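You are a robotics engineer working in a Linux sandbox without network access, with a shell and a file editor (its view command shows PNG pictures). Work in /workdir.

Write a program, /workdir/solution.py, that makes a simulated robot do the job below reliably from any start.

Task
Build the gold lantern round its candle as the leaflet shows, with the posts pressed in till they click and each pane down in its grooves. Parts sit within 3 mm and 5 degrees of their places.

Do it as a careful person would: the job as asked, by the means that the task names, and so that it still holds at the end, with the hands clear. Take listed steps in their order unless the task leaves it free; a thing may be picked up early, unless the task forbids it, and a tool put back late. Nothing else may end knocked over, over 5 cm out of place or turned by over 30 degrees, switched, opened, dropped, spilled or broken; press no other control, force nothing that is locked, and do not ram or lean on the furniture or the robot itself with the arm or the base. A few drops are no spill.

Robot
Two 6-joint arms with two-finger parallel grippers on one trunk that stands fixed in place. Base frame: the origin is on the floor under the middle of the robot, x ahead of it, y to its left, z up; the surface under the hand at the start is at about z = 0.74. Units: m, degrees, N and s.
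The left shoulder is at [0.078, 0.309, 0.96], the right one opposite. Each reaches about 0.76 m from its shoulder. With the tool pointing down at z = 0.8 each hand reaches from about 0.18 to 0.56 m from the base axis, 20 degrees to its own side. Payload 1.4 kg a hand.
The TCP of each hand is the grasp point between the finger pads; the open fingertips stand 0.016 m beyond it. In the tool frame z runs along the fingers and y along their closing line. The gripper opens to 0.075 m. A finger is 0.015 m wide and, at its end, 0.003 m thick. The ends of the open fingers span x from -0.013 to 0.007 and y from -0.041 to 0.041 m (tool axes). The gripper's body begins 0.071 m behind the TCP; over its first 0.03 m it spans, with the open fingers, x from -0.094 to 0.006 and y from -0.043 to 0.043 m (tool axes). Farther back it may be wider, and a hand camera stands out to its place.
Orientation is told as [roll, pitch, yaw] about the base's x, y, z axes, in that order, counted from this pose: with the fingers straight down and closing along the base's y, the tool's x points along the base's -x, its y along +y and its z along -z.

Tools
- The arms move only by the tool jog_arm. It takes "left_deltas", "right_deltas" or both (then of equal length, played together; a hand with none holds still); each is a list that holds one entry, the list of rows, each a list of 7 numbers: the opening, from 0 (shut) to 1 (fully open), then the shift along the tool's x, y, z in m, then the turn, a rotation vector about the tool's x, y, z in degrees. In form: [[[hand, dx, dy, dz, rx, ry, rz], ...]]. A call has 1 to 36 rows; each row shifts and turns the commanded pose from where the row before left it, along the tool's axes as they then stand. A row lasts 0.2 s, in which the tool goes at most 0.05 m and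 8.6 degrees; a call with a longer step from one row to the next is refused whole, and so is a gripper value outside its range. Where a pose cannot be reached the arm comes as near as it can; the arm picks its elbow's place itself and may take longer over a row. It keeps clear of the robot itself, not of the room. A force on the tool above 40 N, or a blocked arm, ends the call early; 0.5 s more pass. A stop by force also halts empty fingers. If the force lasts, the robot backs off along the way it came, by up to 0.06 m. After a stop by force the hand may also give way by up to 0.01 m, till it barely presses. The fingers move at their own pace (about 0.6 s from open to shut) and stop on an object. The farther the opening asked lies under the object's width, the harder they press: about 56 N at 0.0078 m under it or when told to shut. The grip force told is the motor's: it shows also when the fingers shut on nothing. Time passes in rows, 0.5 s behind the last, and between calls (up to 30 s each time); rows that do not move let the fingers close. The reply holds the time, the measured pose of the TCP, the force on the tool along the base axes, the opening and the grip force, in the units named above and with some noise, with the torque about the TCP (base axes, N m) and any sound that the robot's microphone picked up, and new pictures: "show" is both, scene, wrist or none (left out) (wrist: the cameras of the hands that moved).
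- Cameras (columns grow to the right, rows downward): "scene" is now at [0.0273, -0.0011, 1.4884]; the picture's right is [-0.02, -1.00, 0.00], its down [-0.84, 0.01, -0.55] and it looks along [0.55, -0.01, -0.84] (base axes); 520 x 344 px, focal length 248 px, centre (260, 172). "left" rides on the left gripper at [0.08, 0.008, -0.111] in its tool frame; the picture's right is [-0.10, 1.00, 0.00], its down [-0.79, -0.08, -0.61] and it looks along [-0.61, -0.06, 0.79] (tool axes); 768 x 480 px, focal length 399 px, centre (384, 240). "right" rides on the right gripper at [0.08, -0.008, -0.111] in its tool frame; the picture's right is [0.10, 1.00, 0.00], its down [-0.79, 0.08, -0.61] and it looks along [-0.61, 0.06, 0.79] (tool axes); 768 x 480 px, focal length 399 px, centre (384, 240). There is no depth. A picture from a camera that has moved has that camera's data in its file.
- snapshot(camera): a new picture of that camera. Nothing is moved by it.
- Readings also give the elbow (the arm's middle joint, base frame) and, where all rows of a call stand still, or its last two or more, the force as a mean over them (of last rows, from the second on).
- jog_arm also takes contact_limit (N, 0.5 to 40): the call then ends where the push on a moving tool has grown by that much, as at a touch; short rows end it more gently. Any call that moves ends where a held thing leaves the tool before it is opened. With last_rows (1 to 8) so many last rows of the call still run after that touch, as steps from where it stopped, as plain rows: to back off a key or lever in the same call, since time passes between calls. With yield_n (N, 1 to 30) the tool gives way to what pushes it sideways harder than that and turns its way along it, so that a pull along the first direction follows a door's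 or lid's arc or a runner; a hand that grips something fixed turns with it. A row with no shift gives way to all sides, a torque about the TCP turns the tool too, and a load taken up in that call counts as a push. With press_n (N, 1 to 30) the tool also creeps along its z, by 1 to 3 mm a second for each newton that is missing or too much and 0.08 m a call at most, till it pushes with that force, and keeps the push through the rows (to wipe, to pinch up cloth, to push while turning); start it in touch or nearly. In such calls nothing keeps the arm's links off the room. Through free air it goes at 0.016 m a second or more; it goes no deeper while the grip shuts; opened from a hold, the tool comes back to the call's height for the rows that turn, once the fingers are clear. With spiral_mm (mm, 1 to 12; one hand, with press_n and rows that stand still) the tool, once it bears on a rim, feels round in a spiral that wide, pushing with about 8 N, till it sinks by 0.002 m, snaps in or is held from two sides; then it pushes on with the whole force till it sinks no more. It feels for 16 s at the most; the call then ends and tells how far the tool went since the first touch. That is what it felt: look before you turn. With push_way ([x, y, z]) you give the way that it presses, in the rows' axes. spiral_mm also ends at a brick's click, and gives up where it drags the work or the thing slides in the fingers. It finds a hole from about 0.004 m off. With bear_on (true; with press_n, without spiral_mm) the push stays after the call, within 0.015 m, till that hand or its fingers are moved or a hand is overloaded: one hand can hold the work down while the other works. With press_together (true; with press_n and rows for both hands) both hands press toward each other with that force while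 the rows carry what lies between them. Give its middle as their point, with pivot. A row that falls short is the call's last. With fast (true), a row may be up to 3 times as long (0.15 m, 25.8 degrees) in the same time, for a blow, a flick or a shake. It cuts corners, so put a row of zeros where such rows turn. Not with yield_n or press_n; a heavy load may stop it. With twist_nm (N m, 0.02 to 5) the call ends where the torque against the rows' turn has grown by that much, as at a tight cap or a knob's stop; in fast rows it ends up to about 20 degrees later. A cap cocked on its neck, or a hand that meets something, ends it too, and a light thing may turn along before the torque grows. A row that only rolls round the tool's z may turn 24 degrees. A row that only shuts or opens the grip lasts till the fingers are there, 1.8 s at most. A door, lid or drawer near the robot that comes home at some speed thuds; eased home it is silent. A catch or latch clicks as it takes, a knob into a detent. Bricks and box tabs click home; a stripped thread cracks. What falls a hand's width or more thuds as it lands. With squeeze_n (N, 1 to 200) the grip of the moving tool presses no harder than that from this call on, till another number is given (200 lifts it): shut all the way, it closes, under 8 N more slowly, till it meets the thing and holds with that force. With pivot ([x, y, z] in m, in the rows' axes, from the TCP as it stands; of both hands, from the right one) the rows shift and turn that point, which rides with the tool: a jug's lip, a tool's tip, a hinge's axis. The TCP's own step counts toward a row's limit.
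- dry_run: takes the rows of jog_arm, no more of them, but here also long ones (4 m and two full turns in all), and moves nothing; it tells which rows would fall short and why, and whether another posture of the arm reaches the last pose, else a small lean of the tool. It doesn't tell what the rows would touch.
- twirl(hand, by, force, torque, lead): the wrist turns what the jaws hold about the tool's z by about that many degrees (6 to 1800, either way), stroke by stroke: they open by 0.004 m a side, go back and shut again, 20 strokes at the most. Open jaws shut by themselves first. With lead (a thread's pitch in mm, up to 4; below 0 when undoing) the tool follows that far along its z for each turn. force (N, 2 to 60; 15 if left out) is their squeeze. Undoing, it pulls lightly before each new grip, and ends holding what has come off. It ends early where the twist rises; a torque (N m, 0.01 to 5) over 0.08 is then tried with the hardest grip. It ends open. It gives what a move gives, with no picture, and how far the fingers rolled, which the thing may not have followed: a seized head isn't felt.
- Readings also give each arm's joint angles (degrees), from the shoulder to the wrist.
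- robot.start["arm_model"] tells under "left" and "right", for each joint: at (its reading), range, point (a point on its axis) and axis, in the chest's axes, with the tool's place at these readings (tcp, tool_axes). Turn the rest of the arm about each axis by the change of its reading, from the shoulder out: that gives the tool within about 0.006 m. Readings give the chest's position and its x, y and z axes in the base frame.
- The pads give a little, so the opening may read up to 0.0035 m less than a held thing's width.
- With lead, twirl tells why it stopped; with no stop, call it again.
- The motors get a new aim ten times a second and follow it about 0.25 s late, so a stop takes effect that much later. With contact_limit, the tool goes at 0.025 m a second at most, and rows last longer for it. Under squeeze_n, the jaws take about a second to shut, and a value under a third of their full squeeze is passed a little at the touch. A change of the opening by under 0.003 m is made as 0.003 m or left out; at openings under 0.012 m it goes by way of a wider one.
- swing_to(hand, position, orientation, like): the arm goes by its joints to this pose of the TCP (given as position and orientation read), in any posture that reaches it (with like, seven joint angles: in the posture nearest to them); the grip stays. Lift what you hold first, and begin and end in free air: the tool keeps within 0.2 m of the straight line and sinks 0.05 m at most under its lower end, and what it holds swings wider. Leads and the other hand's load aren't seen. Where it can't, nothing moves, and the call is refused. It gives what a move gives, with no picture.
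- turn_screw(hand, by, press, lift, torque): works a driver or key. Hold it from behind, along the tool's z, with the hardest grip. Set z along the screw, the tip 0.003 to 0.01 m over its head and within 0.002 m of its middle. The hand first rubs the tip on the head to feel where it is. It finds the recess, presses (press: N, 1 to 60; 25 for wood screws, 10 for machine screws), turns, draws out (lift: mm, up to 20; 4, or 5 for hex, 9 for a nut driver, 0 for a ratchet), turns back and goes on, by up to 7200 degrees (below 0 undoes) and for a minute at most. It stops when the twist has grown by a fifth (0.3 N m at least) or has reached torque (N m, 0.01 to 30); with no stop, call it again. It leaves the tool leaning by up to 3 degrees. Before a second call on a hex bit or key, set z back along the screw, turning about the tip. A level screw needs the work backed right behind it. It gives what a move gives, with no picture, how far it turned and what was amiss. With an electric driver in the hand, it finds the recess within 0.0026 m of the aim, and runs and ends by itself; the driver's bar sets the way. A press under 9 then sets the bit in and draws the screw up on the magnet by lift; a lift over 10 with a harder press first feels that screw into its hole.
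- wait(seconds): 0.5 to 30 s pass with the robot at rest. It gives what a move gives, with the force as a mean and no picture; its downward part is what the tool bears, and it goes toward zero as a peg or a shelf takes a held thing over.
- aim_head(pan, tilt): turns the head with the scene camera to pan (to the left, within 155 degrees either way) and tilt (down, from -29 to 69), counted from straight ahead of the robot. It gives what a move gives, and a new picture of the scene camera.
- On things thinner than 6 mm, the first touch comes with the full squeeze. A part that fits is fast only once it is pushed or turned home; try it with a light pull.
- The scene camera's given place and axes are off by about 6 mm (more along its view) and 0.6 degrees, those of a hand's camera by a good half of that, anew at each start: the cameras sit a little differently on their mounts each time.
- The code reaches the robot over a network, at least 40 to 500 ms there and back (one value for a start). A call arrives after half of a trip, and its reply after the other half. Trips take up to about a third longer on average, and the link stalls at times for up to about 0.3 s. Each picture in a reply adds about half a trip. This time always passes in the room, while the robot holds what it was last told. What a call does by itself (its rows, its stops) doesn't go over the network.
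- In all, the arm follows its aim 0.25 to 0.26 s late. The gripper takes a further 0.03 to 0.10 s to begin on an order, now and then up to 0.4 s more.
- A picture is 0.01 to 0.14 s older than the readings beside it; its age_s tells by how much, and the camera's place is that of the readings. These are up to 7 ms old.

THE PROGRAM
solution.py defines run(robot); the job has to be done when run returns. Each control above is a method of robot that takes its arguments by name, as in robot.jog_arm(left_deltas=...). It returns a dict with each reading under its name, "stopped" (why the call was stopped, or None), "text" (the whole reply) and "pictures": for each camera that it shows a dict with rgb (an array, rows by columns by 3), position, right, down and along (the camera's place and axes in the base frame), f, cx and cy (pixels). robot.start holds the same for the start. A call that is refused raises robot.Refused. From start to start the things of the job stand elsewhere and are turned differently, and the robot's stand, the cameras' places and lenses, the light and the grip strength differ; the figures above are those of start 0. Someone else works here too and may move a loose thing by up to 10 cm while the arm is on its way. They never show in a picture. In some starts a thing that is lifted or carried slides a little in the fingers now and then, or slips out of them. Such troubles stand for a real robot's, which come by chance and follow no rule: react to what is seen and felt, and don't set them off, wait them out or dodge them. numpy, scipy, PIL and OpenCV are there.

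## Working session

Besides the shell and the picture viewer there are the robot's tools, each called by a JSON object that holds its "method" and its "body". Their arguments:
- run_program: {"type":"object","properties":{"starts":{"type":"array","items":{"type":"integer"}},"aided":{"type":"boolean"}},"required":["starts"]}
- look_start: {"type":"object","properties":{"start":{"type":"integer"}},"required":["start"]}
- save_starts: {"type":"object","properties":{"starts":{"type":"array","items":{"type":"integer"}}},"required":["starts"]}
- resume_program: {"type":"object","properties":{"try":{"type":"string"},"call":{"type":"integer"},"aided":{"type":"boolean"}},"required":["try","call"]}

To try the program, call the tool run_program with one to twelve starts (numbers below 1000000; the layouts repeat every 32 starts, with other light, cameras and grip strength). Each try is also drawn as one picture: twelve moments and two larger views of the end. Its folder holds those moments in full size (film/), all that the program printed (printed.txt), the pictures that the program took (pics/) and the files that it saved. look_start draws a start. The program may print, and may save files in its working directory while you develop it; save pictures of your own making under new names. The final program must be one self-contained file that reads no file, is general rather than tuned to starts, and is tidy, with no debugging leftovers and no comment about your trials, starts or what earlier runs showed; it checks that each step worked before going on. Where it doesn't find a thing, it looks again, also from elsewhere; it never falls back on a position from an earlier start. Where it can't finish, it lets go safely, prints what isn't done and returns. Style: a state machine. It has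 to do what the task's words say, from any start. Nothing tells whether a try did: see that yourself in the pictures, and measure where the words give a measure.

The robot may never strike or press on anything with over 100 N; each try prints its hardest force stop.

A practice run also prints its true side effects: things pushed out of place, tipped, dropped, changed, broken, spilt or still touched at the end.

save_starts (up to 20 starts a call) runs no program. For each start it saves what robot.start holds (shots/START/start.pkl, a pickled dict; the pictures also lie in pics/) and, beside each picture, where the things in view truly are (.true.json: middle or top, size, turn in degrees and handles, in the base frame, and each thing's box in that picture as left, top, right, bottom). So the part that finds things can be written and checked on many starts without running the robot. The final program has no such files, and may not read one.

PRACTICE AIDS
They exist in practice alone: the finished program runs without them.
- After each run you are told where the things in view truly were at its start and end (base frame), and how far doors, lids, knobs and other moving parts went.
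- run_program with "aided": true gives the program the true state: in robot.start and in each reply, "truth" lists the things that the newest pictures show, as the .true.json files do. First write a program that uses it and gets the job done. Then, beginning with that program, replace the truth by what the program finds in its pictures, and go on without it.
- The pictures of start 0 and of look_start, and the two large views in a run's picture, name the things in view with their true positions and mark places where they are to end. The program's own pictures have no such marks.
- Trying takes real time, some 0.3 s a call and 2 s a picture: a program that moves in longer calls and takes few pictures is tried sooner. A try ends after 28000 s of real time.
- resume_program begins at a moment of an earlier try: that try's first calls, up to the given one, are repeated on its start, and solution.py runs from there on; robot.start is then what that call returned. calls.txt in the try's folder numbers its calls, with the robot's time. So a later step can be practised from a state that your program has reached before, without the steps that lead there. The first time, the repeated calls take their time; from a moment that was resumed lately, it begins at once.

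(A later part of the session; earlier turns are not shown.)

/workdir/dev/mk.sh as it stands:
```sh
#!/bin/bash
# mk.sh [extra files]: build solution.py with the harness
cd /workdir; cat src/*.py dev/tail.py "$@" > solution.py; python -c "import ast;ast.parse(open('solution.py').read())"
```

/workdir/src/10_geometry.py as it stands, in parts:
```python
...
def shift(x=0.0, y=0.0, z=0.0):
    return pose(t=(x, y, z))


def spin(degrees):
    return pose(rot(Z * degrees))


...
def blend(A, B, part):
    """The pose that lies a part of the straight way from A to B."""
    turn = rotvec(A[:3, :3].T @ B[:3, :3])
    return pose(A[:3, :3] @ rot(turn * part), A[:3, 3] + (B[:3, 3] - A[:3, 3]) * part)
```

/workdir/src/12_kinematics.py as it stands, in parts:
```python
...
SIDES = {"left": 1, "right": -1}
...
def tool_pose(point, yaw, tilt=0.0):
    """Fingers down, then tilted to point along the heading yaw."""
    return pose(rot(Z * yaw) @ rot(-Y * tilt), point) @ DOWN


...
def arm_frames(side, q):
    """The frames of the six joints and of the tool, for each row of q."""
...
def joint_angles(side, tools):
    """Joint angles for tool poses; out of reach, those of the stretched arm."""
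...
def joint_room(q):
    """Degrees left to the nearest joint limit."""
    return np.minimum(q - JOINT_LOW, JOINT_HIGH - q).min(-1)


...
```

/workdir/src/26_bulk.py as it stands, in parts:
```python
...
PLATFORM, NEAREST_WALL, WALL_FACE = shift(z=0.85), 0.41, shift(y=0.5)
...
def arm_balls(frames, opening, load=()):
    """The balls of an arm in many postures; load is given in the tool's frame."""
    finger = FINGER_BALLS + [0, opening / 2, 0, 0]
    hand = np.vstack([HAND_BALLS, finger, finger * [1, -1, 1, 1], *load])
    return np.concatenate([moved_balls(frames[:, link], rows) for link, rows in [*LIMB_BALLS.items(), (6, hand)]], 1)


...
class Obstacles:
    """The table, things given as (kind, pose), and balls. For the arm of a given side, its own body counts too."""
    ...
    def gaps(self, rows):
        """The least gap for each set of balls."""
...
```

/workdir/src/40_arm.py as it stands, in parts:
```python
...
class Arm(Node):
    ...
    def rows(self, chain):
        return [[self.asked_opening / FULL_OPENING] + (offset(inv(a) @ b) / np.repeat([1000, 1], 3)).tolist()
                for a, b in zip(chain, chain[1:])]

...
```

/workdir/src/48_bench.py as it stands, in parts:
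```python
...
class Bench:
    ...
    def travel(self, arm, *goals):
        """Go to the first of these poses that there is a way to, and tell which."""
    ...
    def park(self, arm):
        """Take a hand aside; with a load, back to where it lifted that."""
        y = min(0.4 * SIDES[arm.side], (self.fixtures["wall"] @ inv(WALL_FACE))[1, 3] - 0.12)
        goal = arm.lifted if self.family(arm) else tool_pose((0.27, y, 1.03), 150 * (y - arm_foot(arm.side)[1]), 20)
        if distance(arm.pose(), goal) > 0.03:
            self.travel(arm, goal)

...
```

{"method": "run_program", "body": {"starts": [64,65,66,67,68,69,70,71,72,73,74,75]}}

```text
start 64: the program ran to its end; ended at 637 s after 599 calls; force stops 0; side effects: none; picture: runs/053_start64/film.png
truly, at the start (base frame, m): lantern base middle [0.507, -0.085, 0.754], turned 8.0 degrees; lantern candle middle [0.47, 0.077, 0.78], turned 45.0 degrees; lantern roof middle [0.458, 0.224, 0.776], turned -162.0 degrees; trellis pane middle [0.307, -0.315, 0.804], turned -96.0 degrees; trellis pane middle [0.357, -0.32, 0.804], turned -96.0 degrees; trellis pane middle [0.407, -0.325, 0.804], turned -96.0 degrees; trellis pane middle [0.456, -0.33, 0.804], turned -96.0 degrees; lantern post middle [0.635, 0.245, 0.813], turned -90.0 degrees; lantern post middle [0.636, 0.185, 0.813], turned -90.0 degrees; lantern post middle [0.636, 0.125, 0.813], turned -90.0 degrees; lantern post middle [0.636, 0.065, 0.813], turned -90.0 degrees; slotted block middle [0.382, -0.323, 0.753], turned -96.0 degrees
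truly, at the end (base frame, m): lantern base middle [0.329, -0.091, 0.754], turned -12.0 degrees; lantern roof middle [0.328, -0.091, 0.908], turned 78.0 degrees; trellis pane middle [0.318, -0.137, 0.818], turned 168.0 degrees; trellis pane middle [0.281, -0.08, 0.818], turned -102.0 degrees; trellis pane middle [0.375, -0.101, 0.818], turned -102.0 degrees; trellis pane middle [0.339, -0.043, 0.818], turned 168.0 degrees; lantern post middle [0.366, -0.148, 0.814], turned 168.0 degrees; lantern post middle [0.386, -0.054, 0.814], turned 168.0 degrees; lantern post middle [0.272, -0.128, 0.814], turned 169.0 degrees; lantern post middle [0.292, -0.034, 0.814], turned 168.0 degrees; slotted block middle [0.382, -0.323, 0.753], turned -96.0 degrees; large crystal ball middle [0.51, -0.625, 0.757], turned -90.0 degrees
14 site_base Trouble: the base is not seen where it should be
262 set_post Trouble: the post does not find its socket
The lantern is built.
calls 599 pics 151 real s 687 cpu 48

start 65: the program ran to its end; ended at 728 s after 498 calls; force stops 0; side effects: none; picture: runs/053_start65/film.png
truly, at the start (base frame, m): lantern base middle [0.438, 0.1, 0.754], turned 64.0 degrees; lantern candle middle [0.606, 0.085, 0.78], turned 72.0 degrees; lantern roof middle [0.429, 0.366, 0.776], turned -68.0 degrees; trellis pane middle [0.366, -0.253, 0.804], turned -123.0 degrees; trellis pane middle [0.408, -0.28, 0.804], turned -123.0 degrees; trellis pane middle [0.45, -0.307, 0.804], turned -123.0 degrees; trellis pane middle [0.492, -0.335, 0.804], turned -123.0 degrees; lantern post middle [0.649, 0.358, 0.813], turned -87.0 degrees; lantern post middle [0.652, 0.298, 0.813], turned -87.0 degrees; lantern post middle [0.655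, 0.238, 0.813], turned -87.0 degrees; lantern post middle [0.658, 0.178, 0.813], turned -87.0 degrees; slotted block middle [0.429, -0.294, 0.753], turned -123.0 degrees; large crystal ball middle [0.56, -0.575, 0.757], turned -90.0 degrees; cross arm middle [0.425, -0.725, 0.761], turned -90.0 degrees; small crystal ball middle [0.56, -0.66, 0.755], turned -90.0 degrees
truly, at the end (base frame, m): lantern base middle [0.376, -0.059, 0.754], turned 93.0 degrees; lantern roof middle [0.376, -0.059, 0.908], turned -177.0 degrees; trellis pane middle [0.328, -0.062, 0.818], turned -87.0 degrees; trellis pane middle [0.379, -0.107, 0.818], turned -177.0 degrees; lantern post middle [0.427, -0.104, 0.814], turned -87.0 degrees; lantern post middle [0.331, -0.11, 0.814], turned -176.0 degrees; lantern post middle [0.421, -0.008, 0.814], turned -87.0 degrees; lantern post middle [0.325, -0.014, 0.814], turned -177.0 degrees; slotted block middle [0.429, -0.294, 0.753], turned -123.0 degrees; large crystal ball middle [0.56, -0.575, 0.757], turned -90.0 degrees
The lantern is built.
calls 498 pics 126 real s 720 cpu 34

start 66: the program ran to its end; ended at 771 s after 603 calls; force stops 0; side effects: none; picture: runs/053_start66/film.png
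truly, at the start (base frame, m): lantern base middle [0.396, -0.049, 0.754], turned 107.0 degrees; lantern candle middle [0.434, -0.213, 0.78], turned 80.0 degrees; lantern roof middle [0.376, 0.192, 0.776], turned 84.0 degrees; trellis pane middle [0.416, -0.401, 0.804], turned -99.0 degrees; trellis pane middle [0.465, -0.409, 0.804], turned -99.0 degrees; trellis pane middle [0.514, -0.417, 0.804], turned -99.0 degrees; trellis pane middle [0.564, -0.424, 0.804], turned -99.0 degrees; lantern post middle [0.608, 0.2, 0.813], turned -114.0 degrees; lantern post middle [0.584, 0.146, 0.813], turned -114.0 degrees; lantern post middle [0.56, 0.091, 0.813], turned -114.0 degrees; lantern post middle [0.535, 0.036, 0.813], turned -114.0 degrees; slotted block middle [0.49, -0.413, 0.753], turned -99.0 degrees
truly, at the end (base frame, m): lantern base middle [0.336, -0.051, 0.754], turned 93.0 degrees; lantern roof middle [0.336, -0.051, 0.908], turned 3.0 degrees; trellis pane middle [0.288, -0.053, 0.818], turned 92.0 degrees; lantern post middle [0.286, -0.005, 0.814], turned -178.0 degrees; lantern post middle [0.291, -0.101, 0.814], turned -178.0 degrees; slotted block middle [0.457, -0.407, 0.753], turned -98.0 degrees
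74 set_post Trouble: the left arm did not get there: stopped in row 5 (left hand): the held thing left the tool; the commanded pose is now the measured one
The post has slipped out of the fingers.
The lantern is built.
calls 603 pics 146 real s 768 cpu 43

start 67: the program ran to its end; ended at 552 s after 532 calls; force stops 0; side effects: none; picture: runs/053_start67/film.png
truly, at the start (base frame, m): lantern base middle [0.373, -0.08, 0.754], turned -56.0 degrees; lantern candle middle [0.355, 0.156, 0.78], turned 177.0 degrees; lantern roof middle [0.327, 0.303, 0.776], turned 42.0 degrees; trellis pane middle [0.376, -0.289, 0.804], turned -77.0 degrees; trellis pane middle [0.425, -0.278, 0.804], turned -77.0 degrees; trellis pane middle [0.474, -0.267, 0.804], turned -77.0 degrees; lantern post middle [0.507, 0.376, 0.813], turned -94.0 degrees; lantern post middle [0.503, 0.316, 0.813], turned -94.0 degrees; lantern post middle [0.499, 0.256, 0.813], turned -94.0 degrees; lantern post middle [0.495, 0.196, 0.813], turned -94.0 degrees; slotted block middle [0.449, -0.272, 0.753], turned -77.0 degrees; post block middle [0.501, 0.286, 0.75], turned -94.0 degrees
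truly, at the end (base frame, m): lantern base middle [0.315, -0.047, 0.754], turned -87.0 degrees; lantern roof middle [0.314, -0.048, 0.908], turned -87.0 degrees; trellis pane middle [0.266, -0.05, 0.818], turned 93.0 degrees; lantern post middle [0.27, -0.098, 0.814], turned -176.0 degrees; lantern post middle [0.264, -0.002, 0.814], turned -177.0 degrees; slotted block middle [0.449, -0.273, 0.753], turned -77.0 degrees; large crystal ball middle [0.41, -0.575, 0.757], turned -90.0 degrees; post block middle [0.5, 0.286, 0.75], turned -94.0 degrees; crystal drop middle [0.49, -0.605, 0.776], turned -90.0 degrees; small crystal ball middle [0.41, -0.66, 0.755], turned -90.0 degrees; crystal drop middle [0.49, -0.655, 0.776], turned -90.0 degrees; cross arm middle [0.275, -0.725, 0.761], turned -90.0 degrees; drop block middle [0.49, -0.68, 0.766], turned -90.0 degrees
The lantern is built.
calls 532 pics 132 real s 606 cpu 37

start 68: the program ran to its end; ended at 635 s after 556 calls; force stops 0; side effects: none; picture: runs/053_start68/film.png
truly, at the start (base frame, m): lantern base middle [0.461, 0.148, 0.754], turned 106.0 degrees; lantern candle middle [0.648, -0.352, 0.78], turned 94.0 degrees; lantern roof middle [0.438, 0.383, 0.776], turned 76.0 degrees; trellis pane middle [0.396, -0.258, 0.804], turned -114.0 degrees; trellis pane middle [0.442, -0.278, 0.804], turned -114.0 degrees; trellis pane middle [0.488, -0.299, 0.804], turned -114.0 degrees; trellis pane middle [0.533, -0.319, 0.804], turned -114.0 degrees; lantern post middle [0.652, 0.294, 0.813], turned -87.0 degrees; lantern post middle [0.655, 0.234, 0.813], turned -87.0 degrees; lantern post middle [0.658, 0.175, 0.813], turned -87.0 degrees; lantern post middle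 [0.661, 0.115, 0.813], turned -87.0 degrees; slotted block middle [0.465, -0.288, 0.753], turned -114.0 degrees; large crystal ball middle [0.56, -0.575, 0.757], turned -90.0 degrees; cross arm middle [0.425, -0.725, 0.761], turned -90.0 degrees; small crystal ball middle [0.56, -0.66, 0.755], turned -90.0 degrees
truly, at the end (base frame, m): lantern base middle [0.379, -0.045, 0.754], turned 94.0 degrees; lantern roof middle [0.379, -0.044, 0.908], turned 4.0 degrees; trellis pane middle [0.331, -0.047, 0.818], turned -87.0 degrees; lantern post middle [0.43, -0.09, 0.814], turned -86.0 degrees; lantern post middle [0.334, -0.096, 0.814], turned -176.0 degrees; lantern post middle [0.328, 0.0, 0.814], turned -177.0 degrees; slotted block middle [0.465, -0.288, 0.753], turned -114.0 degrees; large crystal ball middle [0.56, -0.575, 0.757], turned -90.0 degrees
490 set_roof Trouble: the left arm did not get there: stopped in row 8 (left hand): the held thing left the tool; the commanded pose is now the measured one
The roof has slipped out of the fingers.
The lantern is built.
calls 556 pics 142 real s 659 cpu 57

start 69: the program ran to its end; ended at 615 s after 567 calls; force stops 0; side effects: none; picture: runs/053_start69/film.png
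truly, at the start (base frame, m): lantern base middle [0.442, 0.006, 0.754], turned -140.0 degrees; lantern candle middle [0.383, -0.137, 0.78], turned 18.0 degrees; lantern roof middle [0.384, 0.194, 0.776], turned -98.0 degrees; trellis pane middle [0.527, -0.297, 0.804], turned -90.0 degrees; trellis pane middle [0.577, -0.297, 0.804], turned -90.0 degrees; trellis pane middle [0.627, -0.296, 0.804], turned -90.0 degrees; trellis pane middle [0.677, -0.296, 0.804], turned -90.0 degrees; lantern post middle [0.528, 0.364, 0.813], turned -87.0 degrees; lantern post middle [0.531, 0.304, 0.813], turned -87.0 degrees; lantern post middle [0.534, 0.244, 0.813], turned -87.0 degrees; lantern post middle [0.537, 0.184, 0.813], turned -87.0 degrees; post block middle [0.533, 0.274, 0.75], turned -87.0 degrees; slotted block middle [0.602, -0.297, 0.753], turned -90.0 degrees
truly, at the end (base frame, m): lantern base middle [0.365, -0.007, 0.754], turned -177.0 degrees; lantern roof middle [0.365, -0.007, 0.908], turned -178.0 degrees; trellis pane middle [0.317, -0.009, 0.818], turned 92.0 degrees; lantern post middle [0.32, -0.057, 0.814], turned -177.0 degrees; lantern post middle [0.315, 0.039, 0.814], turned -177.0 degrees; post block middle [0.532, 0.274, 0.75], turned -88.0 degrees; slotted block middle [0.57, -0.294, 0.753], turned -89.0 degrees
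The lantern is built.
calls 567 pics 133 real s 656 cpu 38

start 70: the program ran to its end; ended at 565 s after 507 calls; force stops 0; side effects: none; picture: runs/053_start70/film.png
truly, at the start (base frame, m): lantern base middle [0.363, -0.038, 0.754], turned -152.0 degrees; lantern candle middle [0.444, -0.173, 0.78], turned 25.0 degrees; lantern roof middle [0.279, 0.23, 0.776], turned -21.0 degrees; trellis pane middle [0.381, -0.325, 0.804], turned -74.0 degrees; trellis pane middle [0.429, -0.312, 0.804], turned -74.0 degrees; trellis pane middle [0.477, -0.298, 0.804], turned -74.0 degrees; trellis pane middle [0.525, -0.285, 0.804], turned -74.0 degrees; lantern post middle [0.501, 0.422, 0.813], turned -98.0 degrees; lantern post middle [0.492, 0.363, 0.813], turned -98.0 degrees; lantern post middle [0.484, 0.303, 0.813], turned -98.0 degrees; lantern post middle [0.475, 0.244, 0.813], turned -98.0 degrees; large crystal ball middle [0.46, -0.575, 0.757], turned -90.0 degrees; slotted block middle [0.453, -0.305, 0.753], turned -74.0 degrees; post block middle [0.488, 0.333, 0.75], turned -98.0 degrees; small crystal ball middle [0.46, -0.66, 0.755], turned -90.0 degrees; crystal drop middle [0.54, -0.605, 0.776], turned -90.0 degrees
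truly, at the end (base frame, m): lantern base middle [0.316, -0.05, 0.754], turned -177.0 degrees; lantern roof middle [0.316, -0.05, 0.908], turned 3.0 degrees; trellis pane middle [0.268, -0.053, 0.818], turned 93.0 degrees; lantern post middle [0.271, -0.101, 0.814], turned 93.0 degrees; lantern post middle [0.266, -0.005, 0.814], turned -177.0 degrees; slotted block middle [0.453, -0.305, 0.753], turned -74.0 degrees; post block middle [0.488, 0.333, 0.75], turned -99.0 degrees; large crystal ball middle [0.46, -0.575, 0.757], turned -90.0 degrees; crystal drop middle [0.54, -0.605, 0.776], turned -90.0 degrees; small crystal ball middle [0.46, -0.66, 0.755], turned -90.0 degrees; cross arm middle [0.325, -0.725, 0.761], turned -90.0 degrees; crystal drop middle [0.54, -0.655, 0.776], turned -90.0 degrees
The lantern is built.
calls 507 pics 134 real s 600 cpu 40

start 71: the program ran to its end; ended at 169 s after 181 calls; force stops 0; side effects: none; picture: runs/053_start71/film.png
truly, at the start (base frame, m): lantern base middle [0.49, -0.167, 0.754], turned 59.0 degrees; lantern candle middle [0.442, 0.015, 0.78], turned -29.0 degrees; lantern roof middle [0.324, 0.282, 0.776], turned 71.0 degrees; trellis pane middle [0.341, -0.42, 0.804], turned -80.0 degrees; trellis pane middle [0.39, -0.411, 0.804], turned -80.0 degrees; trellis pane middle [0.44, -0.403, 0.804], turned -80.0 degrees; trellis pane middle [0.489, -0.395, 0.804], turned -80.0 degrees; lantern post middle [0.577, 0.244, 0.813], turned -101.0 degrees; lantern post middle [0.565, 0.185, 0.813], turned -101.0 degrees; lantern post middle [0.553, 0.127, 0.813], turned -101.0 degrees; lantern post middle [0.541, 0.068, 0.813], turned -101.0 degrees; slotted block middle [0.415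, -0.407, 0.753], turned -80.0 degrees; post block middle [0.559, 0.156, 0.75], turned -101.0 degrees
truly, at the end (base frame, m): lantern base middle [0.343, -0.044, 0.754], turned 93.0 degrees; lantern candle middle [0.208, -0.09, 0.76], turned 2.0 degrees; lantern roof middle [0.324, 0.282, 0.776], turned 71.0 degrees; trellis pane middle [0.341, -0.42, 0.804], turned -80.0 degrees; trellis pane middle [0.39, -0.411, 0.804], turned -80.0 degrees; trellis pane middle [0.44, -0.403, 0.804], turned -80.0 degrees; trellis pane middle [0.489, -0.395, 0.804], turned -80.0 degrees; lantern post middle [0.577, 0.244, 0.813], turned -101.0 degrees; lantern post middle [0.565, 0.185, 0.813], turned -101.0 degrees; lantern post middle [0.553, 0.127, 0.813], turned -101.0 degrees; lantern post middle [0.541, 0.068, 0.813], turned -101.0 degrees; slotted block middle [0.415, -0.407, 0.753], turned -80.0 degrees; large crystal ball middle [0.46, -0.675, 0.757], turned -90.0 degrees; post block middle [0.559, 0.156, 0.75], turned -101.0 degrees
23 set_candle Trouble: the right arm did not get there: stopped in row 8 (right hand): the held thing left the tool; the commanded pose is now the measured one
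The candle has slipped out of the fingers.
85 set_candle Trouble: the right arm was halted: out of reach
104 set_candle Trouble: the right arm has no free way
115 set_candle Trouble: the right arm has no free way
126 set_candle Trouble: the right arm has no free way
137 set_candle Trouble: the right arm has no free way
148 set_candle Trouble: the right arm has no free way
159 set_candle Trouble: the right arm has no free way
170 set_candle Trouble: the right arm has no free way
181 set_candle Trouble: the right arm has no free way
Not done: candle (1), post (4), pane (4), roof (1)
calls 181 pics 71 real s 170 cpu 25

start 72: the program ran to its end; ended at 652 s after 523 calls; force stops 0; side effects: none; picture: runs/053_start72/film.png
truly, at the start (base frame, m): lantern base middle [0.421, -0.203, 0.754], turned -19.0 degrees; lantern candle middle [0.278, -0.224, 0.78], turned 179.0 degrees; lantern roof middle [0.299, 0.032, 0.776], turned 76.0 degrees; trellis pane middle [0.34, -0.391, 0.804], turned -98.0 degrees; trellis pane middle [0.39, -0.398, 0.804], turned -98.0 degrees; trellis pane middle [0.439, -0.406, 0.804], turned -98.0 degrees; trellis pane middle [0.489, -0.413, 0.804], turned -98.0 degrees; lantern post middle [0.463, 0.275, 0.813], turned -98.0 degrees; lantern post middle [0.455, 0.216, 0.813], turned -98.0 degrees; lantern post middle [0.447, 0.156, 0.813], turned -98.0 degrees; lantern post middle [0.439, 0.097, 0.813], turned -98.0 degrees; slotted block middle [0.415, -0.402, 0.753], turned -98.0 degrees; post block middle [0.451, 0.186, 0.75], turned -98.0 degrees; lantern leaflet middle [0.65, -0.049, 0.873], turned -89.0 degrees
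truly, at the end (base frame, m): lantern base middle [0.335, -0.131, 0.754], turned -12.0 degrees; lantern candle middle [0.335, -0.131, 0.8], turned 4.0 degrees; lantern roof middle [0.335, -0.131, 0.908], turned 78.0 degrees; trellis pane middle [0.324, -0.178, 0.818], turned -13.0 degrees; trellis pane middle [0.345, -0.085, 0.818], turned -12.0 degrees; trellis pane middle [0.382, -0.141, 0.818], turned 77.0 degrees; trellis pane middle [0.288, -0.121, 0.818], turned 78.0 degrees; lantern post middle [0.299, -0.074, 0.814], turned 167.0 degrees; lantern post middle [0.278, -0.168, 0.814], turned 168.0 degrees; lantern post middle [0.392, -0.095, 0.814], turned -103.0 degrees; lantern post middle [0.372, -0.189, 0.814], turned -102.0 degrees; slotted block middle [0.414, -0.402, 0.753], turned -98.0 degrees; post block middle [0.451, 0.186, 0.75], turned -97.0 degrees; large crystal ball middle [0.46, -0.675, 0.757], turned -90.0 degrees
43 set_candle Trouble: the right arm did not get there: stopped in row 7 (right hand): the held thing left the tool; the commanded pose is now the measured one
The candle has slipped out of the fingers.
The lantern is built.
calls 523 pics 134 real s 655 cpu 40

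start 73: the program ran to its end; ended at 723 s after 577 calls; force stops 0; side effects: none; picture: runs/053_start73/film.png
truly, at the start (base frame, m): lantern base middle [0.496, -0.139, 0.754], turned -78.0 degrees; lantern candle middle [0.772, -0.295, 0.78], turned 23.0 degrees; lantern roof middle [0.384, 0.352, 0.776], turned 177.0 degrees; trellis pane middle [0.477, -0.36, 0.804], turned -94.0 degrees; trellis pane middle [0.527, -0.364, 0.804], turned -94.0 degrees; trellis pane middle [0.577, -0.367, 0.804], turned -94.0 degrees; trellis pane middle [0.627, -0.371, 0.804], turned -94.0 degrees; lantern post middle [0.542, 0.37, 0.813], turned -93.0 degrees; lantern post middle [0.539, 0.311, 0.813], turned -93.0 degrees; lantern post middle [0.536, 0.251, 0.813], turned -93.0 degrees; lantern post middle [0.534, 0.191, 0.813], turned -93.0 degrees; slotted block middle [0.552, -0.365, 0.753], turned -94.0 degrees; post block middle [0.538, 0.281, 0.75], turned -93.0 degrees; lantern leaflet middle [0.712, 0.017, 0.873], turned -92.0 degrees
truly, at the end (base frame, m): lantern base middle [0.376, -0.05, 0.754], turned -87.0 degrees; lantern roof middle [0.376, -0.05, 0.908], turned 93.0 degrees; trellis pane middle [0.328, -0.052, 0.818], turned 93.0 degrees; trellis pane middle [0.378, -0.098, 0.818], turned 3.0 degrees; lantern post middle [0.331, -0.101, 0.814], turned -176.0 degrees; lantern post middle [0.427, -0.095, 0.814], turned -86.0 degrees; lantern post middle [0.421, 0.001, 0.814], turned -86.0 degrees; lantern post middle [0.325, -0.005, 0.814], turned -176.0 degrees; slotted block middle [0.515, -0.361, 0.753], turned -94.0 degrees; post block middle [0.537, 0.281, 0.75], turned -93.0 degrees
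The lantern is built.
calls 577 pics 136 real s 717 cpu 40

start 74: the program ran to its end; ended at 620 s after 545 calls; force stops 0; side effects: none; picture: runs/053_start74/film.png
truly, at the start (base frame, m): lantern base middle [0.245, 0.024, 0.754], turned -165.0 degrees; lantern candle middle [0.467, -0.117, 0.78], turned 115.0 degrees; lantern roof middle [0.342, 0.309, 0.776], turned 109.0 degrees; trellis pane middle [0.271, -0.262, 0.804], turned -89.0 degrees; trellis pane middle [0.321, -0.261, 0.804], turned -89.0 degrees; trellis pane middle [0.371, -0.26, 0.804], turned -89.0 degrees; trellis pane middle [0.421, -0.259, 0.804], turned -89.0 degrees; lantern post middle [0.505, 0.167, 0.813], turned -99.0 degrees; lantern post middle [0.495, 0.108, 0.813], turned -99.0 degrees; lantern post middle [0.485, 0.048, 0.813], turned -99.0 degrees; lantern post middle [0.476, -0.011, 0.813], turned -99.0 degrees; slotted block middle [0.346, -0.26, 0.753], turned -89.0 degrees; post block middle [0.49, 0.078, 0.75], turned -99.0 degrees
truly, at the end (base frame, m): lantern base middle [0.323, -0.048, 0.754], turned -87.0 degrees; lantern roof middle [0.323, -0.049, 0.908], turned 3.0 degrees; trellis pane middle [0.275, -0.051, 0.818], turned -87.0 degrees; lantern post middle [0.278, -0.099, 0.814], turned -177.0 degrees; lantern post middle [0.369, 0.002, 0.814], turned -87.0 degrees; lantern post middle [0.273, -0.003, 0.814], turned -177.0 degrees; slotted block middle [0.346, -0.26, 0.753], turned -89.0 degrees; large crystal ball middle [0.41, -0.675, 0.757], turned -90.0 degrees; post block middle [0.49, 0.078, 0.75], turned -100.0 degrees; crystal drop middle [0.49, -0.705, 0.776], turned -90.0 degrees
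30 site_base Trouble: the base is not seen where it should be
The lantern is built.
calls 545 pics 150 real s 636 cpu 51

start 75: the program ran to its end; ended at 613 s after 498 calls; force stops 0; side effects: none; picture: runs/053_start75/film.png
truly, at the start (base frame, m): lantern base middle [0.387, 0.048, 0.754], turned -39.0 degrees; lantern candle middle [0.218, 0.044, 0.78], turned 16.0 degrees; lantern roof middle [0.239, 0.338, 0.776], turned -16.0 degrees; trellis pane middle [0.304, -0.16, 0.804], turned -110.0 degrees; trellis pane middle [0.351, -0.177, 0.804], turned -110.0 degrees; trellis pane middle [0.398, -0.195, 0.804], turned -110.0 degrees; trellis pane middle [0.445, -0.212, 0.804], turned -110.0 degrees; lantern post middle [0.46, 0.365, 0.813], turned -117.0 degrees; lantern post middle [0.433, 0.311, 0.813], turned -117.0 degrees; lantern post middle [0.406, 0.257, 0.813], turned -117.0 degrees; lantern post middle [0.379, 0.204, 0.813], turned -117.0 degrees; slotted block middle [0.375, -0.186, 0.753], turned -110.0 degrees; post block middle [0.42, 0.284, 0.75], turned -117.0 degrees; lantern leaflet middle [0.653, 0.032, 0.873], turned -89.0 degrees
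truly, at the end (base frame, m): lantern base middle [0.364, 0.025, 0.754], turned 3.0 degrees; lantern roof middle [0.363, 0.025, 0.908], turned -177.0 degrees; trellis pane middle [0.316, 0.023, 0.818], turned -87.0 degrees; lantern post middle [0.314, 0.071, 0.814], turned 93.0 degrees; lantern post middle [0.318, -0.025, 0.814], turned 93.0 degrees; large crystal ball middle [0.41, -0.525, 0.757], turned -90.0 degrees; post block middle [0.419, 0.284, 0.75], turned -116.0 degrees; crystal drop middle [0.49, -0.555, 0.776], turned -90.0 degrees; slotted block middle [0.374, -0.186, 0.753], turned -110.0 degrees; small crystal ball middle [0.41, -0.61, 0.755], turned -90.0 degrees; crystal drop middle [0.49, -0.605, 0.776], turned -90.0 degrees; cross arm middle [0.275, -0.675, 0.761], turned -90.0 degrees; drop block middle [0.49, -0.63, 0.766], turned -90.0 degrees; crystal drop middle [0.49, -0.655, 0.776], turned -90.0 degrees; large crystal ball middle [0.405, -0.695, 0.757], turned -90.0 degrees; crystal drop middle [0.49, -0.705, 0.776], turned -90.0 degrees
The lantern is built.
calls 498 pics 127 real s 621 cpu 32
```

```bash
cd /workdir; cut -c1-230 runs/053_start71/log.txt | grep -v '   miss' | sed -n 14,125p
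```

```text
  16 LOOK r base:155/0.97 postB:89/0.97 candle:87/0.87 post0:67/0.99 post2:19/0.89 post3:78/1.00   0.1s
  17 t26.1 r 1 rows sum [-1.8 -1.9  6.5] at [435.9  17.9 792.3] F [-3.1, -2.4, 0.4] op 0.0749   
     settle 1 calls, left [-0.05  0.94 -0.45 -0.23 -0.22 -0.12]
  18 t27.7 r 2 rows sum [0. 0. 0.] at [435.5  17.8 790.9] F [0.0, 0.1, 0.5] op 0.0387   
  19 t29.1 r 4 rows sum [ -6.6   3.4 -22.8] at [433.8  17.  807.2] F [-0.9, -1.4, -0.8] op 0.0387   
  20 t29.9 r 1 rows sum [-1.2  0.5 -1.6] at [434.8  18.5 810.6] F [1.6, 1.0, -1.2] op 0.0387   
     settle 2 calls, left [ 0.7   0.74  0.07  0.08  0.05 -0.08]
  21 LOOK r base:167/0.99 postB:85/0.99 candle:61/0.82 post1:35/0.97 post2:91/0.97 post3:84/0.99   0.1s
  23 t32.5 r 10 rows sum [ -67.8 -178.5  -24.2] at [ 481.4 -132.3  848.9] F [-1.5, -0.4, 0.6] op 0.0 stopped in row 8 (right hand): the held thing left the tool; the commanded pose is now the measured one ['stopped in row 8 (right
  23 t TROUBLE Trouble('the right arm did not get there: stopped in row 8 (right hand): the held thing left the tool; the commanded pose is now the measured one')
  23 t STATE recover
  24 t33.7 r 2 rows sum [0. 0. 0.] at [ 481.3 -131.8  848.9] F [-0.4, 0.3, -1.4] op 0.02   
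  25 t34.7 r 2 rows sum [  0.2   0.6 -10. ] at [ 477.8 -133.9  854.8] F [1.0, 0.9, 0.1] op 0.02   
  26 t36.0 r 3 rows sum [ -0.6   1.3 -21.6] at [ 472.9 -132.4  877.7] F [2.3, 1.0, 0.6] op 0.02   
  27 t37.2 r 3 rows sum [  0.    0.6 -19.8] at [ 467.3 -130.9  895. ] F [-1.2, -0.5, -1.3] op 0.02   
  28 t38.4 r 3 rows sum [ -0.3  -0.  -20.7] at [ 461.8 -130.1  917.1] F [-0.8, -0.8, -0.1] op 0.02   
  28 t STATE find
  31 t46.4 r 32 rows sum [  97.7 -296.8 -156.9] at [ 277.9 -395.  1029.2] F [0.5, 0.7, -0.5] op 0.02   
  37 t57.2 r 24 rows sum [-112.1  181.9  168.2] at [ 239.3 -160.8  892.1] F [-0.3, 0.3, -0.1] op 0.0749   
  39 t63.0 l 25 rows sum [-261.8  -92.9  228.9] at [315.6  12.3 909.5] F [-0.7, 0.3, 0.8] op 0.0749   
  43 LOOK s l r base:92/0.95 roof:118/0.81 paneB:56/0.98 pane0:153/0.82 pane1:39/0.97 pane3:20/0.80   0.2s
     TRY candle 0.30 201/0.89  [204.01 -85.42 759.93] [-0.04  1.   -0.  ]
     TRY candle 0.30 202/0.90  [204.03 -85.82 759.93] [ 0.04 -1.    0.  ]
     TRY candle 0.30 197/0.89  [204.07 -85.94 760.2 ] [ 0.05 -1.    0.02]
     TRY candle 0.30 196/0.88  [204.05 -85.54 760.15] [-0.05  1.   -0.02]
     TRY candle 0.30 191/0.32  [196.69 -87.29 775.94] [-0.13  0.16  0.98]
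     TRY candle 0.30 192/0.29  [198.97 -79.04 780.34] [-0.27  0.26  0.93]
     TRY candle 0.30 190/0.31  [196.66 -86.12 775.35] [-0.15  0.19  0.97]
     TRY candle 0.30 196/0.31  [198.2  -85.91 777.62] [-0.2  -0.    0.98]
  43 t FOUND [204.03 -85.82 759.93] [ 0.04 -1.    0.  ]
  43 t STATE site_base
  45 t77.1 l 25 rows sum [ 270.5   58.6 -234.6] at [ 277.8  338.8 1037.2] F [0.1, 0.1, 0.1] op 0.0749   
  47 t82.9 r 25 rows sum [-162.9  -80.9   77.6] at [ 487.5 -163.2  818.4] F [-0.8, -0.3, -0.4] op 0.0749   
  48 LOOK r base:232/0.98 paneB:34/1.00 pane2:34/0.94 pane3:1/1.00   0.1s
  49 t84.3 r 3 rows sum [-1.7  0.9 15.4] at [ 490.7 -164.1  807.9] F [-1.3, 0.9, 1.6] op 0.0749   
     settle 1 calls, left [-0.22  0.95 -5.32 -0.39 -0.38 -0.06]
  50 t85.5 r 3 rows sum [-0.  -0.5 21.7] at [ 491.9 -166.5  783.8] F [-2.8, -0.9, 0.7] op 0.0749   
  51 LOOK r base:231/0.91 paneB:21/1.00 pane2:9/0.78 pane3:1/1.00   0.1s
  52 t86.6 r 1 rows sum [0.2 0.1 6.4] at [ 492.7 -166.4  778.1] F [-3.1, 0.0, 0.4] op 0.0749   
     settle 1 calls, left [ 0.32  0.63 -0.68 -0.09 -0.11  0.  ]
  53 t87.8 r 2 rows sum [0. 0. 0.] at [ 491.2 -166.6  777.3] F [-1.9, -0.1, 1.2] op 0.0481   
  54 t89.6 r 6 rows sum [ -5.3  12.3 -31.3] at [ 490.  -166.4  782.3] F [-0.9, -0.2, -7.5] op 0.0481   
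     settle 1 calls, left [ 1.36 -0.65  2.86  0.39  0.43  0.01]
  55 LOOK r base:220/0.88 paneB:34/0.97 pane2:11/0.91 pane3:38/0.84   0.1s
  56 t91.9 r 7 rows sum [49.4 -4.9 -3.7] at [ 454.8 -135.3  782. ] F [3.3, 0.9, -8.0] op 0.0481   
  57 t93.9 r 7 rows sum [49.6  1.7 -6.2] at [ 416.1 -105.   783.7] F [1.5, 0.4, -7.1] op 0.0481   
  58 t95.9 r 7 rows sum [48.3  9.6 -5.9] at [379.  -74.9 784.4] F [-1.7, -1.4, -6.6] op 0.0481   
  59 t98.0 r 7 rows sum [46.6 16.8 -6.2] at [341.  -43.6 786.2] F [-0.8, -1.6, -6.2] op 0.0481   
  60 LOOK r base:220/0.93 postB:47/1.00 paneB:9/1.00 post1:43/0.95 post2:29/1.00   0.1s
  61 t99.0 r 1 rows sum [1.8 1.3 3.3] at [341.  -41.1 784.6] F [0.1, 0.0, -5.9] op 0.0481   
  62 t99.9 r 1 rows sum [ 0.6 -0.7  5. ] at [340.3 -41.  781.4] F [0.0, 0.6, -6.1] op 0.0481   
  63 t100.7 r 1 rows sum [ 0.3 -0.7  4.4] at [341.  -41.5 780.1] F [-1.2, -0.1, -4.7] op 0.0481   
  64 t101.7 r 2 rows sum [  5.6 -10.    8.8] at [341.4 -42.6 779. ] F [2.0, 1.3, -0.9] op 0.0481   
  65 t102.9 r 2 rows sum [0. 0. 0.] at [340.8 -42.3 778.7] F [0.8, 0.7, -0.7] op 0.0749   
  66 t104.3 r 4 rows sum [  0.4  -0.6 -38.6] at [334.  -43.1 815.3] F [-0.7, -0.2, -0.9] op 0.0749   
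  67 LOOK r base:236/0.96 postB:47/1.00 paneB:20/0.95 post1:14/1.00 post2:58/1.00 post3:1/1.00   0.1s
   LEFT base right [ 0.58  0.67  1.45  0.19 -0.17  0.13] [ 0.3   1.02 -0.    0.    0.01  0.28]
  67 t STATE set_candle
  69 t110.1 r 22 rows sum [  13.  -139.2   16.4] at [ 223.5 -124.9  799.5] F [-0.5, 1.0, 0.0] op 0.0699   
  70 LOOK r base:152/0.98 candle:90/0.98   0.1s
  72 t112.0 r 4 rows sum [ 1.4  0.9 -1.2] at [ 225.8 -124.   799.6] F [-0.2, 0.0, 0.5] op 0.0699   
  73 LOOK r base:157/0.97 candle:87/0.95   0.0s
  75 t113.7 r 4 rows sum [ 0.2  0.3 -0.3] at [ 226.8 -124.6  800.3] F [-0.9, -0.2, -0.4] op 0.0699   
  76 LOOK r base:158/0.97 candle:89/0.96   0.0s
  77 t115.0 r 2 rows sum [-0.1  0.1 15.2] at [ 223.8 -115.1  789.3] F [-0.5, -0.8, 2.3] op 0.0699   
  78 t116.0 r 2 rows sum [ 0.  -2.1  0.8] at [ 223.  -114.8  789.5] F [0.0, 0.1, -0.2] op 0.0699   
  79 t116.8 r 1 rows sum [-0.1 -1.6  0.6] at [ 223.  -114.8  789.5] F [0.1, -0.1, 0.0] op 0.0699   
  80 t117.6 r 1 rows sum [-0.1 -1.6  0.6] at [ 222.9 -114.8  789.5] F [-1.0, -0.7, 1.0] op 0.0699   
  81 t118.4 r 1 rows sum [-0.1 -1.6  0.6] at [ 222.9 -114.8  789.5] F [-0.1, -1.0, 0.6] op 0.0699   
  82 t119.3 r 1 rows sum [-0.1 -1.6  0.6] at [ 222.9 -114.8  789.5] F [0.9, -0.3, 0.2] op 0.0699   
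  83 t120.1 r 1 rows sum [-0.1 -1.6  0.6] at [ 222.9 -114.8  789.5] F [-0.3, -0.1, 0.0] op 0.0699   
  84 t120.9 r 1 rows sum [-0.1 -1.6  0.6] at [ 222.9 -114.8  789.5] F [0.3, -0.2, -0.2] op 0.0699   
     settle 8 calls, left [ 0.32  3.75 -1.51  0.18 -1.92 -2.74]
  85 t122.0 r 4 rows sum [ 0.2 -1.4 24.8] at [ 222.9 -114.8  789.5] F [-0.8, 0.1, 0.9] op 0.0699  ["right hand out of reach, approached as far as the arm can: row 1 (row 1: the arm would meet the robot's body; short by 0.006 m and
  85 t TROUBLE Trouble('the right arm was halted: out of reach')
  85 t STATE recover
  86 t122.8 l 1 rows sum [-2.  -0.8  0.6] at [ 279.3  339.1 1036.9] F [-0.8, -0.6, -0.8] op 0.0749   
  87 t123.9 r 2 rows sum [ -0.   -0.1 -10.1] at [ 223.3 -121.7  795.3] F [0.3, -0.3, -0.8] op 0.0699   
  88 t125.1 r 3 rows sum [  0.7   0.4 -20.7] at [ 228.1 -134.2  810.6] F [-0.7, 0.2, 0.2] op 0.0699   
  89 t126.3 r 3 rows sum [  0.4   0.3 -20.4] at [ 233.1 -146.5  824.9] F [0.1, -0.9, 0.3] op 0.0699   
  90 t127.5 r 3 rows sum [  0.3   0.1 -20.7] at [ 237.9 -158.6  840.8] F [-0.4, 0.7, -0.2] op 0.0699   
  90 t STATE survey
  92 LOOK s base:112/0.93 roof:62/0.98 postB:61/1.00 paneB:14/1.00 candle:29/1.00 post0:27/0.67 post1:26/0.65 post2:28/0.71 post3:28/0.68 pane2:5/1.00 pane3:48/0.71   0.1s
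  95 t134.5 r 20 rows sum [-121.9  -48.  -261.6] at [ 275.3 -393.9 1028.9] F [-0.5, 0.1, -0.7] op 0.0699   
  97 LOOK s base:110/0.92 roof:62/0.98 postB:61/1.00 paneB:72/0.97 candle:29/1.00 post0:27/0.67 post1:26/0.65 post2:28/0.75 post3:28/0.57 pane0:54/0.78 pane1:54/0.89 pane2:51/0.78 pane3:48/0.73   0.1s
  98 LOOK l base:57/0.98 roof:41/1.00 postB:116/1.00 post0:116/0.81 post1:115/0.97 post2:33/1.00 post3:99/0.98   0.1s
  99 LOOK r base:16/1.00 paneB:76/0.76 pane0:187/0.91 pane1:152/0.93 pane2:130/0.81 pane3:115/0.85   0.1s
  99 t STATE set_candle
 100 t DRY right hand would fall short: row 24 (row 24: the arm would meet the robot's body; short by 0.004 m and 1.0 degrees; no clear posture reaches the last pose from here; it does with the tool turned by [3
 101 t DRY right hand would fall short: row 24 (row 24: the arm would meet the robot's body; short by 0.004 m and 1.0 degrees; no clear posture reaches the last pose from here; it does with the tool turned by [3
 102 t DRY right hand would fall short: row 24 (row 24: the arm would meet the robot's body; short by 0.004 m and 1.0 degrees; no clear posture reaches the last pose from here; it does with the tool turned by [3
 103 t DRY right hand would fall short: row 24 (row 24: the arm would meet the robot's body; short by 0.004 m and 1.0 degrees; no clear posture reaches the last pose from here; it does with the tool turned by [3
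 104 t DRY right hand would fall short: row 24 (row 24: the arm would meet the robot's body; short by 0.004 m and 1.0 degrees; no clear posture reaches the last pose from here; it does with the tool turned by [3
 104 t TROUBLE Trouble('the right arm has no free way')
 104 t STATE recover
 104 t STATE survey
 106 LOOK s base:110/0.92 roof:63/0.98 postB:61/1.00 paneB:72/0.97 candle:28/1.00 post0:27/0.67 post1:26/0.65 post2:28/0.75 post3:28/0.61 pane0:54/0.81 pane1:54/0.87 pane2:51/0.76 pane3:48/0.71   0.1s
 108 LOOK s base:110/0.92 roof:63/0.98 postB:61/1.00 paneB:72/0.99 candle:28/1.00 post0:27/0.67 post1:26/0.65 post2:28/0.75 post3:28/0.57 pane0:54/0.78 pane1:54/0.85 pane2:51/0.75 pane3:48/0.73   0.1s
 109 LOOK l base:58/1.00 roof:41/1.00 postB:116/1.00 post0:117/0.82 post1:116/0.97 post2:35/1.00 post3:96/0.98   0.1s
 110 LOOK r base:16/1.00 paneB:73/0.75 pane0:187/0.93 pane1:150/0.92 pane2:131/0.79 pane3:113/0.86   0.1s
 110 t STATE set_candle
 111 t DRY right hand would fall short: row 24 (row 24: the arm would meet the robot's body; short by 0.004 m and 1.0 degrees; no clear posture reaches the last pose from here; it does with the tool turned by [3
 112 t DRY right hand would fall short: row 24 (row 24: the arm would meet the robot's body; short by 0.004 m and 1.0 degrees; no clear posture reaches the last pose from here; it does with the tool turned by [3
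 113 t DRY right hand would fall short: row 24 (row 24: the arm would meet the robot's body; short by 0.004 m and 1.0 degrees; no clear posture reaches the last pose from here; it does with the tool turned by [3
 114 t DRY right hand would fall short: row 24 (row 24: the arm would meet the robot's body; short by 0.004 m and 1.0 degrees; no clear posture reaches the last pose from here; it does with the tool turned by [3
 115 t DRY right hand would fall short: row 24 (row 24: the arm would meet the robot's body; short by 0.004 m and 1.0 degrees; no clear posture reaches the last pose from here; it does with the tool turned by [3
 115 t TROUBLE Trouble('the right arm has no free way')
 115 t STATE recover
 115 t STATE survey
 117 LOOK s base:111/0.93 roof:64/0.98 postB:61/1.00 paneB:72/0.99 candle:28/1.00 post0:27/0.67 post1:26/0.65 post2:28/0.71 post3:28/0.57 pane0:54/0.78 pane1:54/0.87 pane2:52/0.73 pane3:48/0.73   0.2s
 119 LOOK s base:111/0.92 roof:64/0.98 postB:61/1.00 paneB:72/0.99 candle:29/1.00 post0:27/0.67 post1:26/0.65 post2:28/0.75 post3:28/0.57 pane0:54/0.78 pane1:54/0.89 pane2:52/0.75 pane3:48/0.71   0.1s
 120 LOOK l base:57/1.00 roof:41/1.00 postB:115/1.00 post0:118/0.86 post1:117/0.97 post2:37/1.00 post3:96/0.99   0.1s
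```

View /workdir/runs/053_start71/film.png

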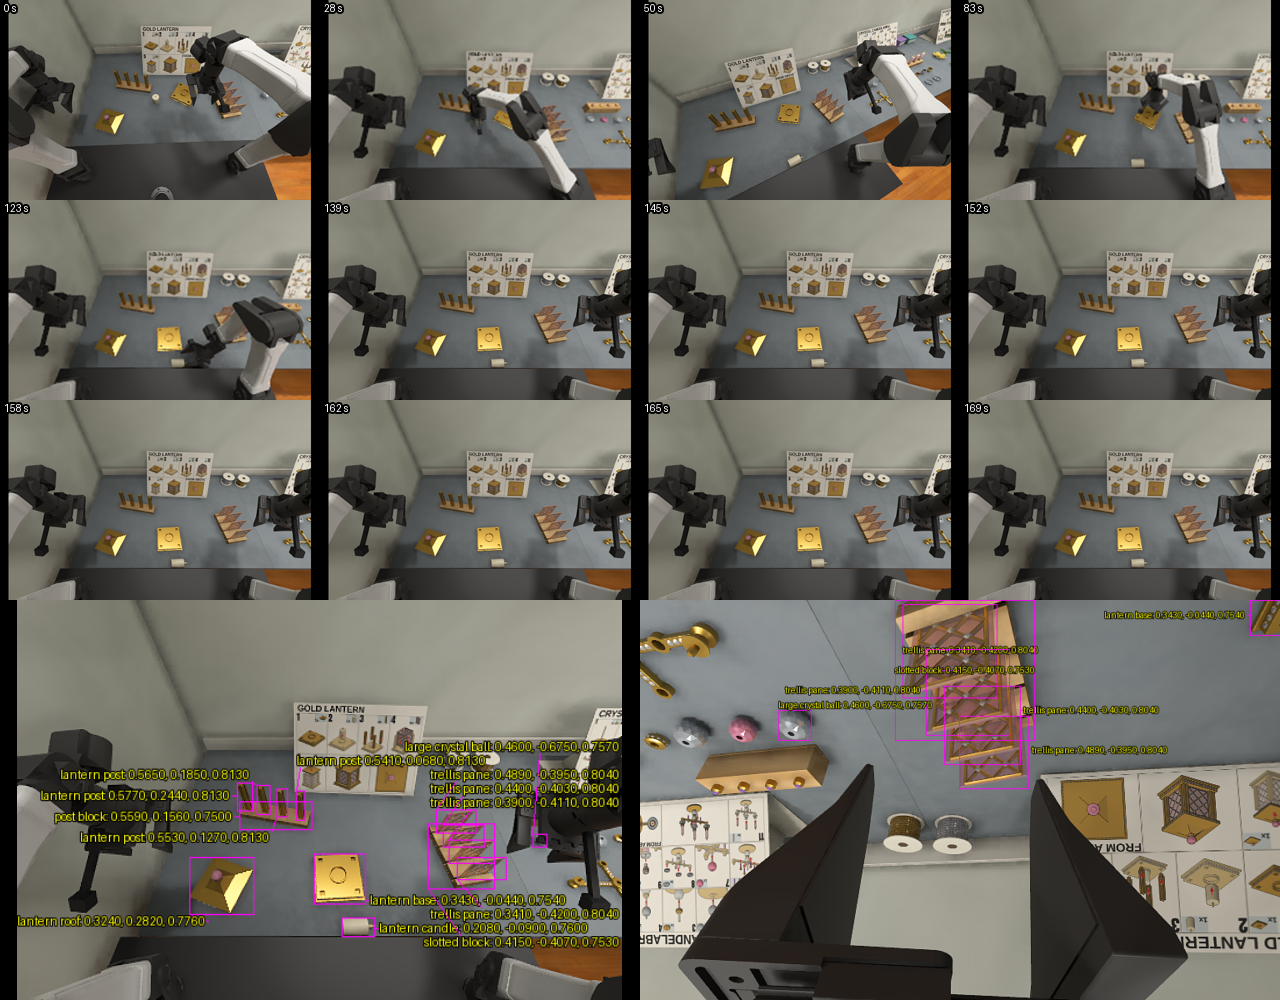

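```bash
cd /workdir; grep DRY runs/053_start71/log.txt | head -1; grep -h "out of reach" runs/053_start71/log.txt | head -1 | cut -c1-600; grep -h -o "the arm would meet [a-z' ]*" runs/05*/log.txt runs/03*/log.txt | sort | uniq -c
cat > dev/x_probe.py <<'EOF'

import re
def run(robot):
    B=Bench(robot);out=[];rng=np.random.default_rng(3)
    for arm in B.arms:
        B.park(arm)
    for arm in B.arms:
        s=SIDES[arm.side]
        for arm2 in B.arms: B.park(arm2)
        B.travel(arm,tool_pose((0.36,s*0.15,0.98),0,10))
        n=0
        while n<260:
            y=s*rng.uniform(-0.1,0.33);z=rng.uniform(0.75,0.86)
            T=tool_pose((0.33,y,z),rng.uniform(-180,180),rng.uniform(0,60))@spin(rng.uniform(-180,180))
            path=np.array([shift(-0.006*k)@T for k in range(30)])
            q=joint_angles(arm.side,path)
            pre=np.array([blend(arm.aim,T,f) for f in np.linspace(0,1,12)]);qp=joint_angles(arm.side,pre)
            ob=Obstacles([("platform",PLATFORM)],table=False,side=arm.side)
            if joint_room(qp).min()<4 or ob.gaps(arm_balls(arm_frames(arm.side,qp),0.075)).min()<0.03: continue
            g=ob.gaps(arm_balls(arm_frames(arm.side,q),0.075));k=np.argmax(g<0.0) if g.min()<0 else 29
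            if g.min()>0.03 or joint_room(q[:k+1]).min()<2: continue
            txt=robot.dry_run(**{arm.side+'_deltas':[arm.rows([arm.aim]+list(path))]})['text'];n+=1
            out.append((arm.side,path,txt))
    pickle.dump(out,open('probe.pkl','wb'))
EOF
dev/mk.sh dev/x_probe.py
```

```text
 100 t DRY right hand would fall short: row 24 (row 24: the arm would meet the robot's body; short by 0.004 m and 1.0 degrees; no clear posture reaches the last pose from here; it does with the tool turned by [3
  85 t122.0 r 4 rows sum [ 0.2 -1.4 24.8] at [ 222.9 -114.8  789.5] F [-0.8, 0.1, 0.9] op 0.0699  ["right hand out of reach, approached as far as the arm can: row 1 (row 1: the arm would meet the robot's body; short by 0.006 m and 0.0 degrees)"] 
     19 the arm would meet the other arm
     41 the arm would meet the robot's body
```

{"method": "run_program", "body": {"starts": [7], "aided": true}}

```text
start 7: the program crashed; ended at 6 s after 2 calls; force stops 0; side effects: none; picture: runs/054_start7/film.png
truly, at the start (base frame, m): lantern base middle [0.49, -0.167, 0.754], turned 59.0 degrees; lantern candle middle [0.442, 0.015, 0.78], turned -29.0 degrees; lantern roof middle [0.324, 0.282, 0.776], turned 71.0 degrees; trellis pane middle [0.341, -0.42, 0.804], turned -80.0 degrees; trellis pane middle [0.39, -0.411, 0.804], turned -80.0 degrees; trellis pane middle [0.44, -0.403, 0.804], turned -80.0 degrees; trellis pane middle [0.489, -0.395, 0.804], turned -80.0 degrees; lantern post middle [0.577, 0.244, 0.813], turned -101.0 degrees; lantern post middle [0.565, 0.185, 0.813], turned -101.0 degrees; lantern post middle [0.553, 0.127, 0.813], turned -101.0 degrees; lantern post middle [0.541, 0.068, 0.813], turned -101.0 degrees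; slotted block middle [0.415, -0.407, 0.753], turned -80.0 degrees; post block middle [0.559, 0.156, 0.75], turned -101.0 degrees
truly, at the end (base frame, m): lantern base middle [0.49, -0.167, 0.754], turned 59.0 degrees; lantern candle middle [0.442, 0.015, 0.78], turned -29.0 degrees; lantern roof middle [0.324, 0.282, 0.776], turned 71.0 degrees; trellis pane middle [0.341, -0.42, 0.804], turned -80.0 degrees; trellis pane middle [0.39, -0.411, 0.804], turned -80.0 degrees; trellis pane middle [0.44, -0.403, 0.804], turned -80.0 degrees; trellis pane middle [0.489, -0.395, 0.804], turned -80.0 degrees; lantern post middle [0.577, 0.244, 0.813], turned -101.0 degrees; lantern post middle [0.565, 0.185, 0.813], turned -101.0 degrees; lantern post middle [0.553, 0.127, 0.813], turned -101.0 degrees; lantern post middle [0.541, 0.068, 0.813], turned -101.0 degrees; slotted block middle [0.415, -0.407, 0.753], turned -80.0 degrees; post block middle [0.559, 0.156, 0.75], turned -101.0 degrees
Traceback (most recent call last):
  File "solution.py", line 2669, in run
    B.park(arm)
    ~~~~~~^^^^^
  File "solution.py", line 1332, in park
    self.travel(arm, goal)
    ~~~~~~~~~~~^^^^^^^^^^^
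  File "solution.py", line 1320, in travel
    arm.send(aims)
    ~~~~~~~~^^^^^^
  File "solution.py", line 2629, in send_
    _send(a,aims,step);SENT.append((a.robot.n,a.side,joint_angles(a.side,a.aim)[0],a.joints(),a.weight,a.halted));pickle.dump(SENT,open('sent.pkl','wb'))
                                                                                                                  ~~~~~~~~~~~^^^^^^^^^^^^^^^^^^^^^^^^^^^^
AttributeError: Can't get local object 'Robot.__getattr__.<locals>.call'
```

```bash
cd /workdir; sed -i 's/    B=Bench(robot);out/    robot=Tap(robot);B=Bench(robot);out/' dev/x_probe.py; dev/mk.sh dev/x_probe.py
```

```text
(no output)
```

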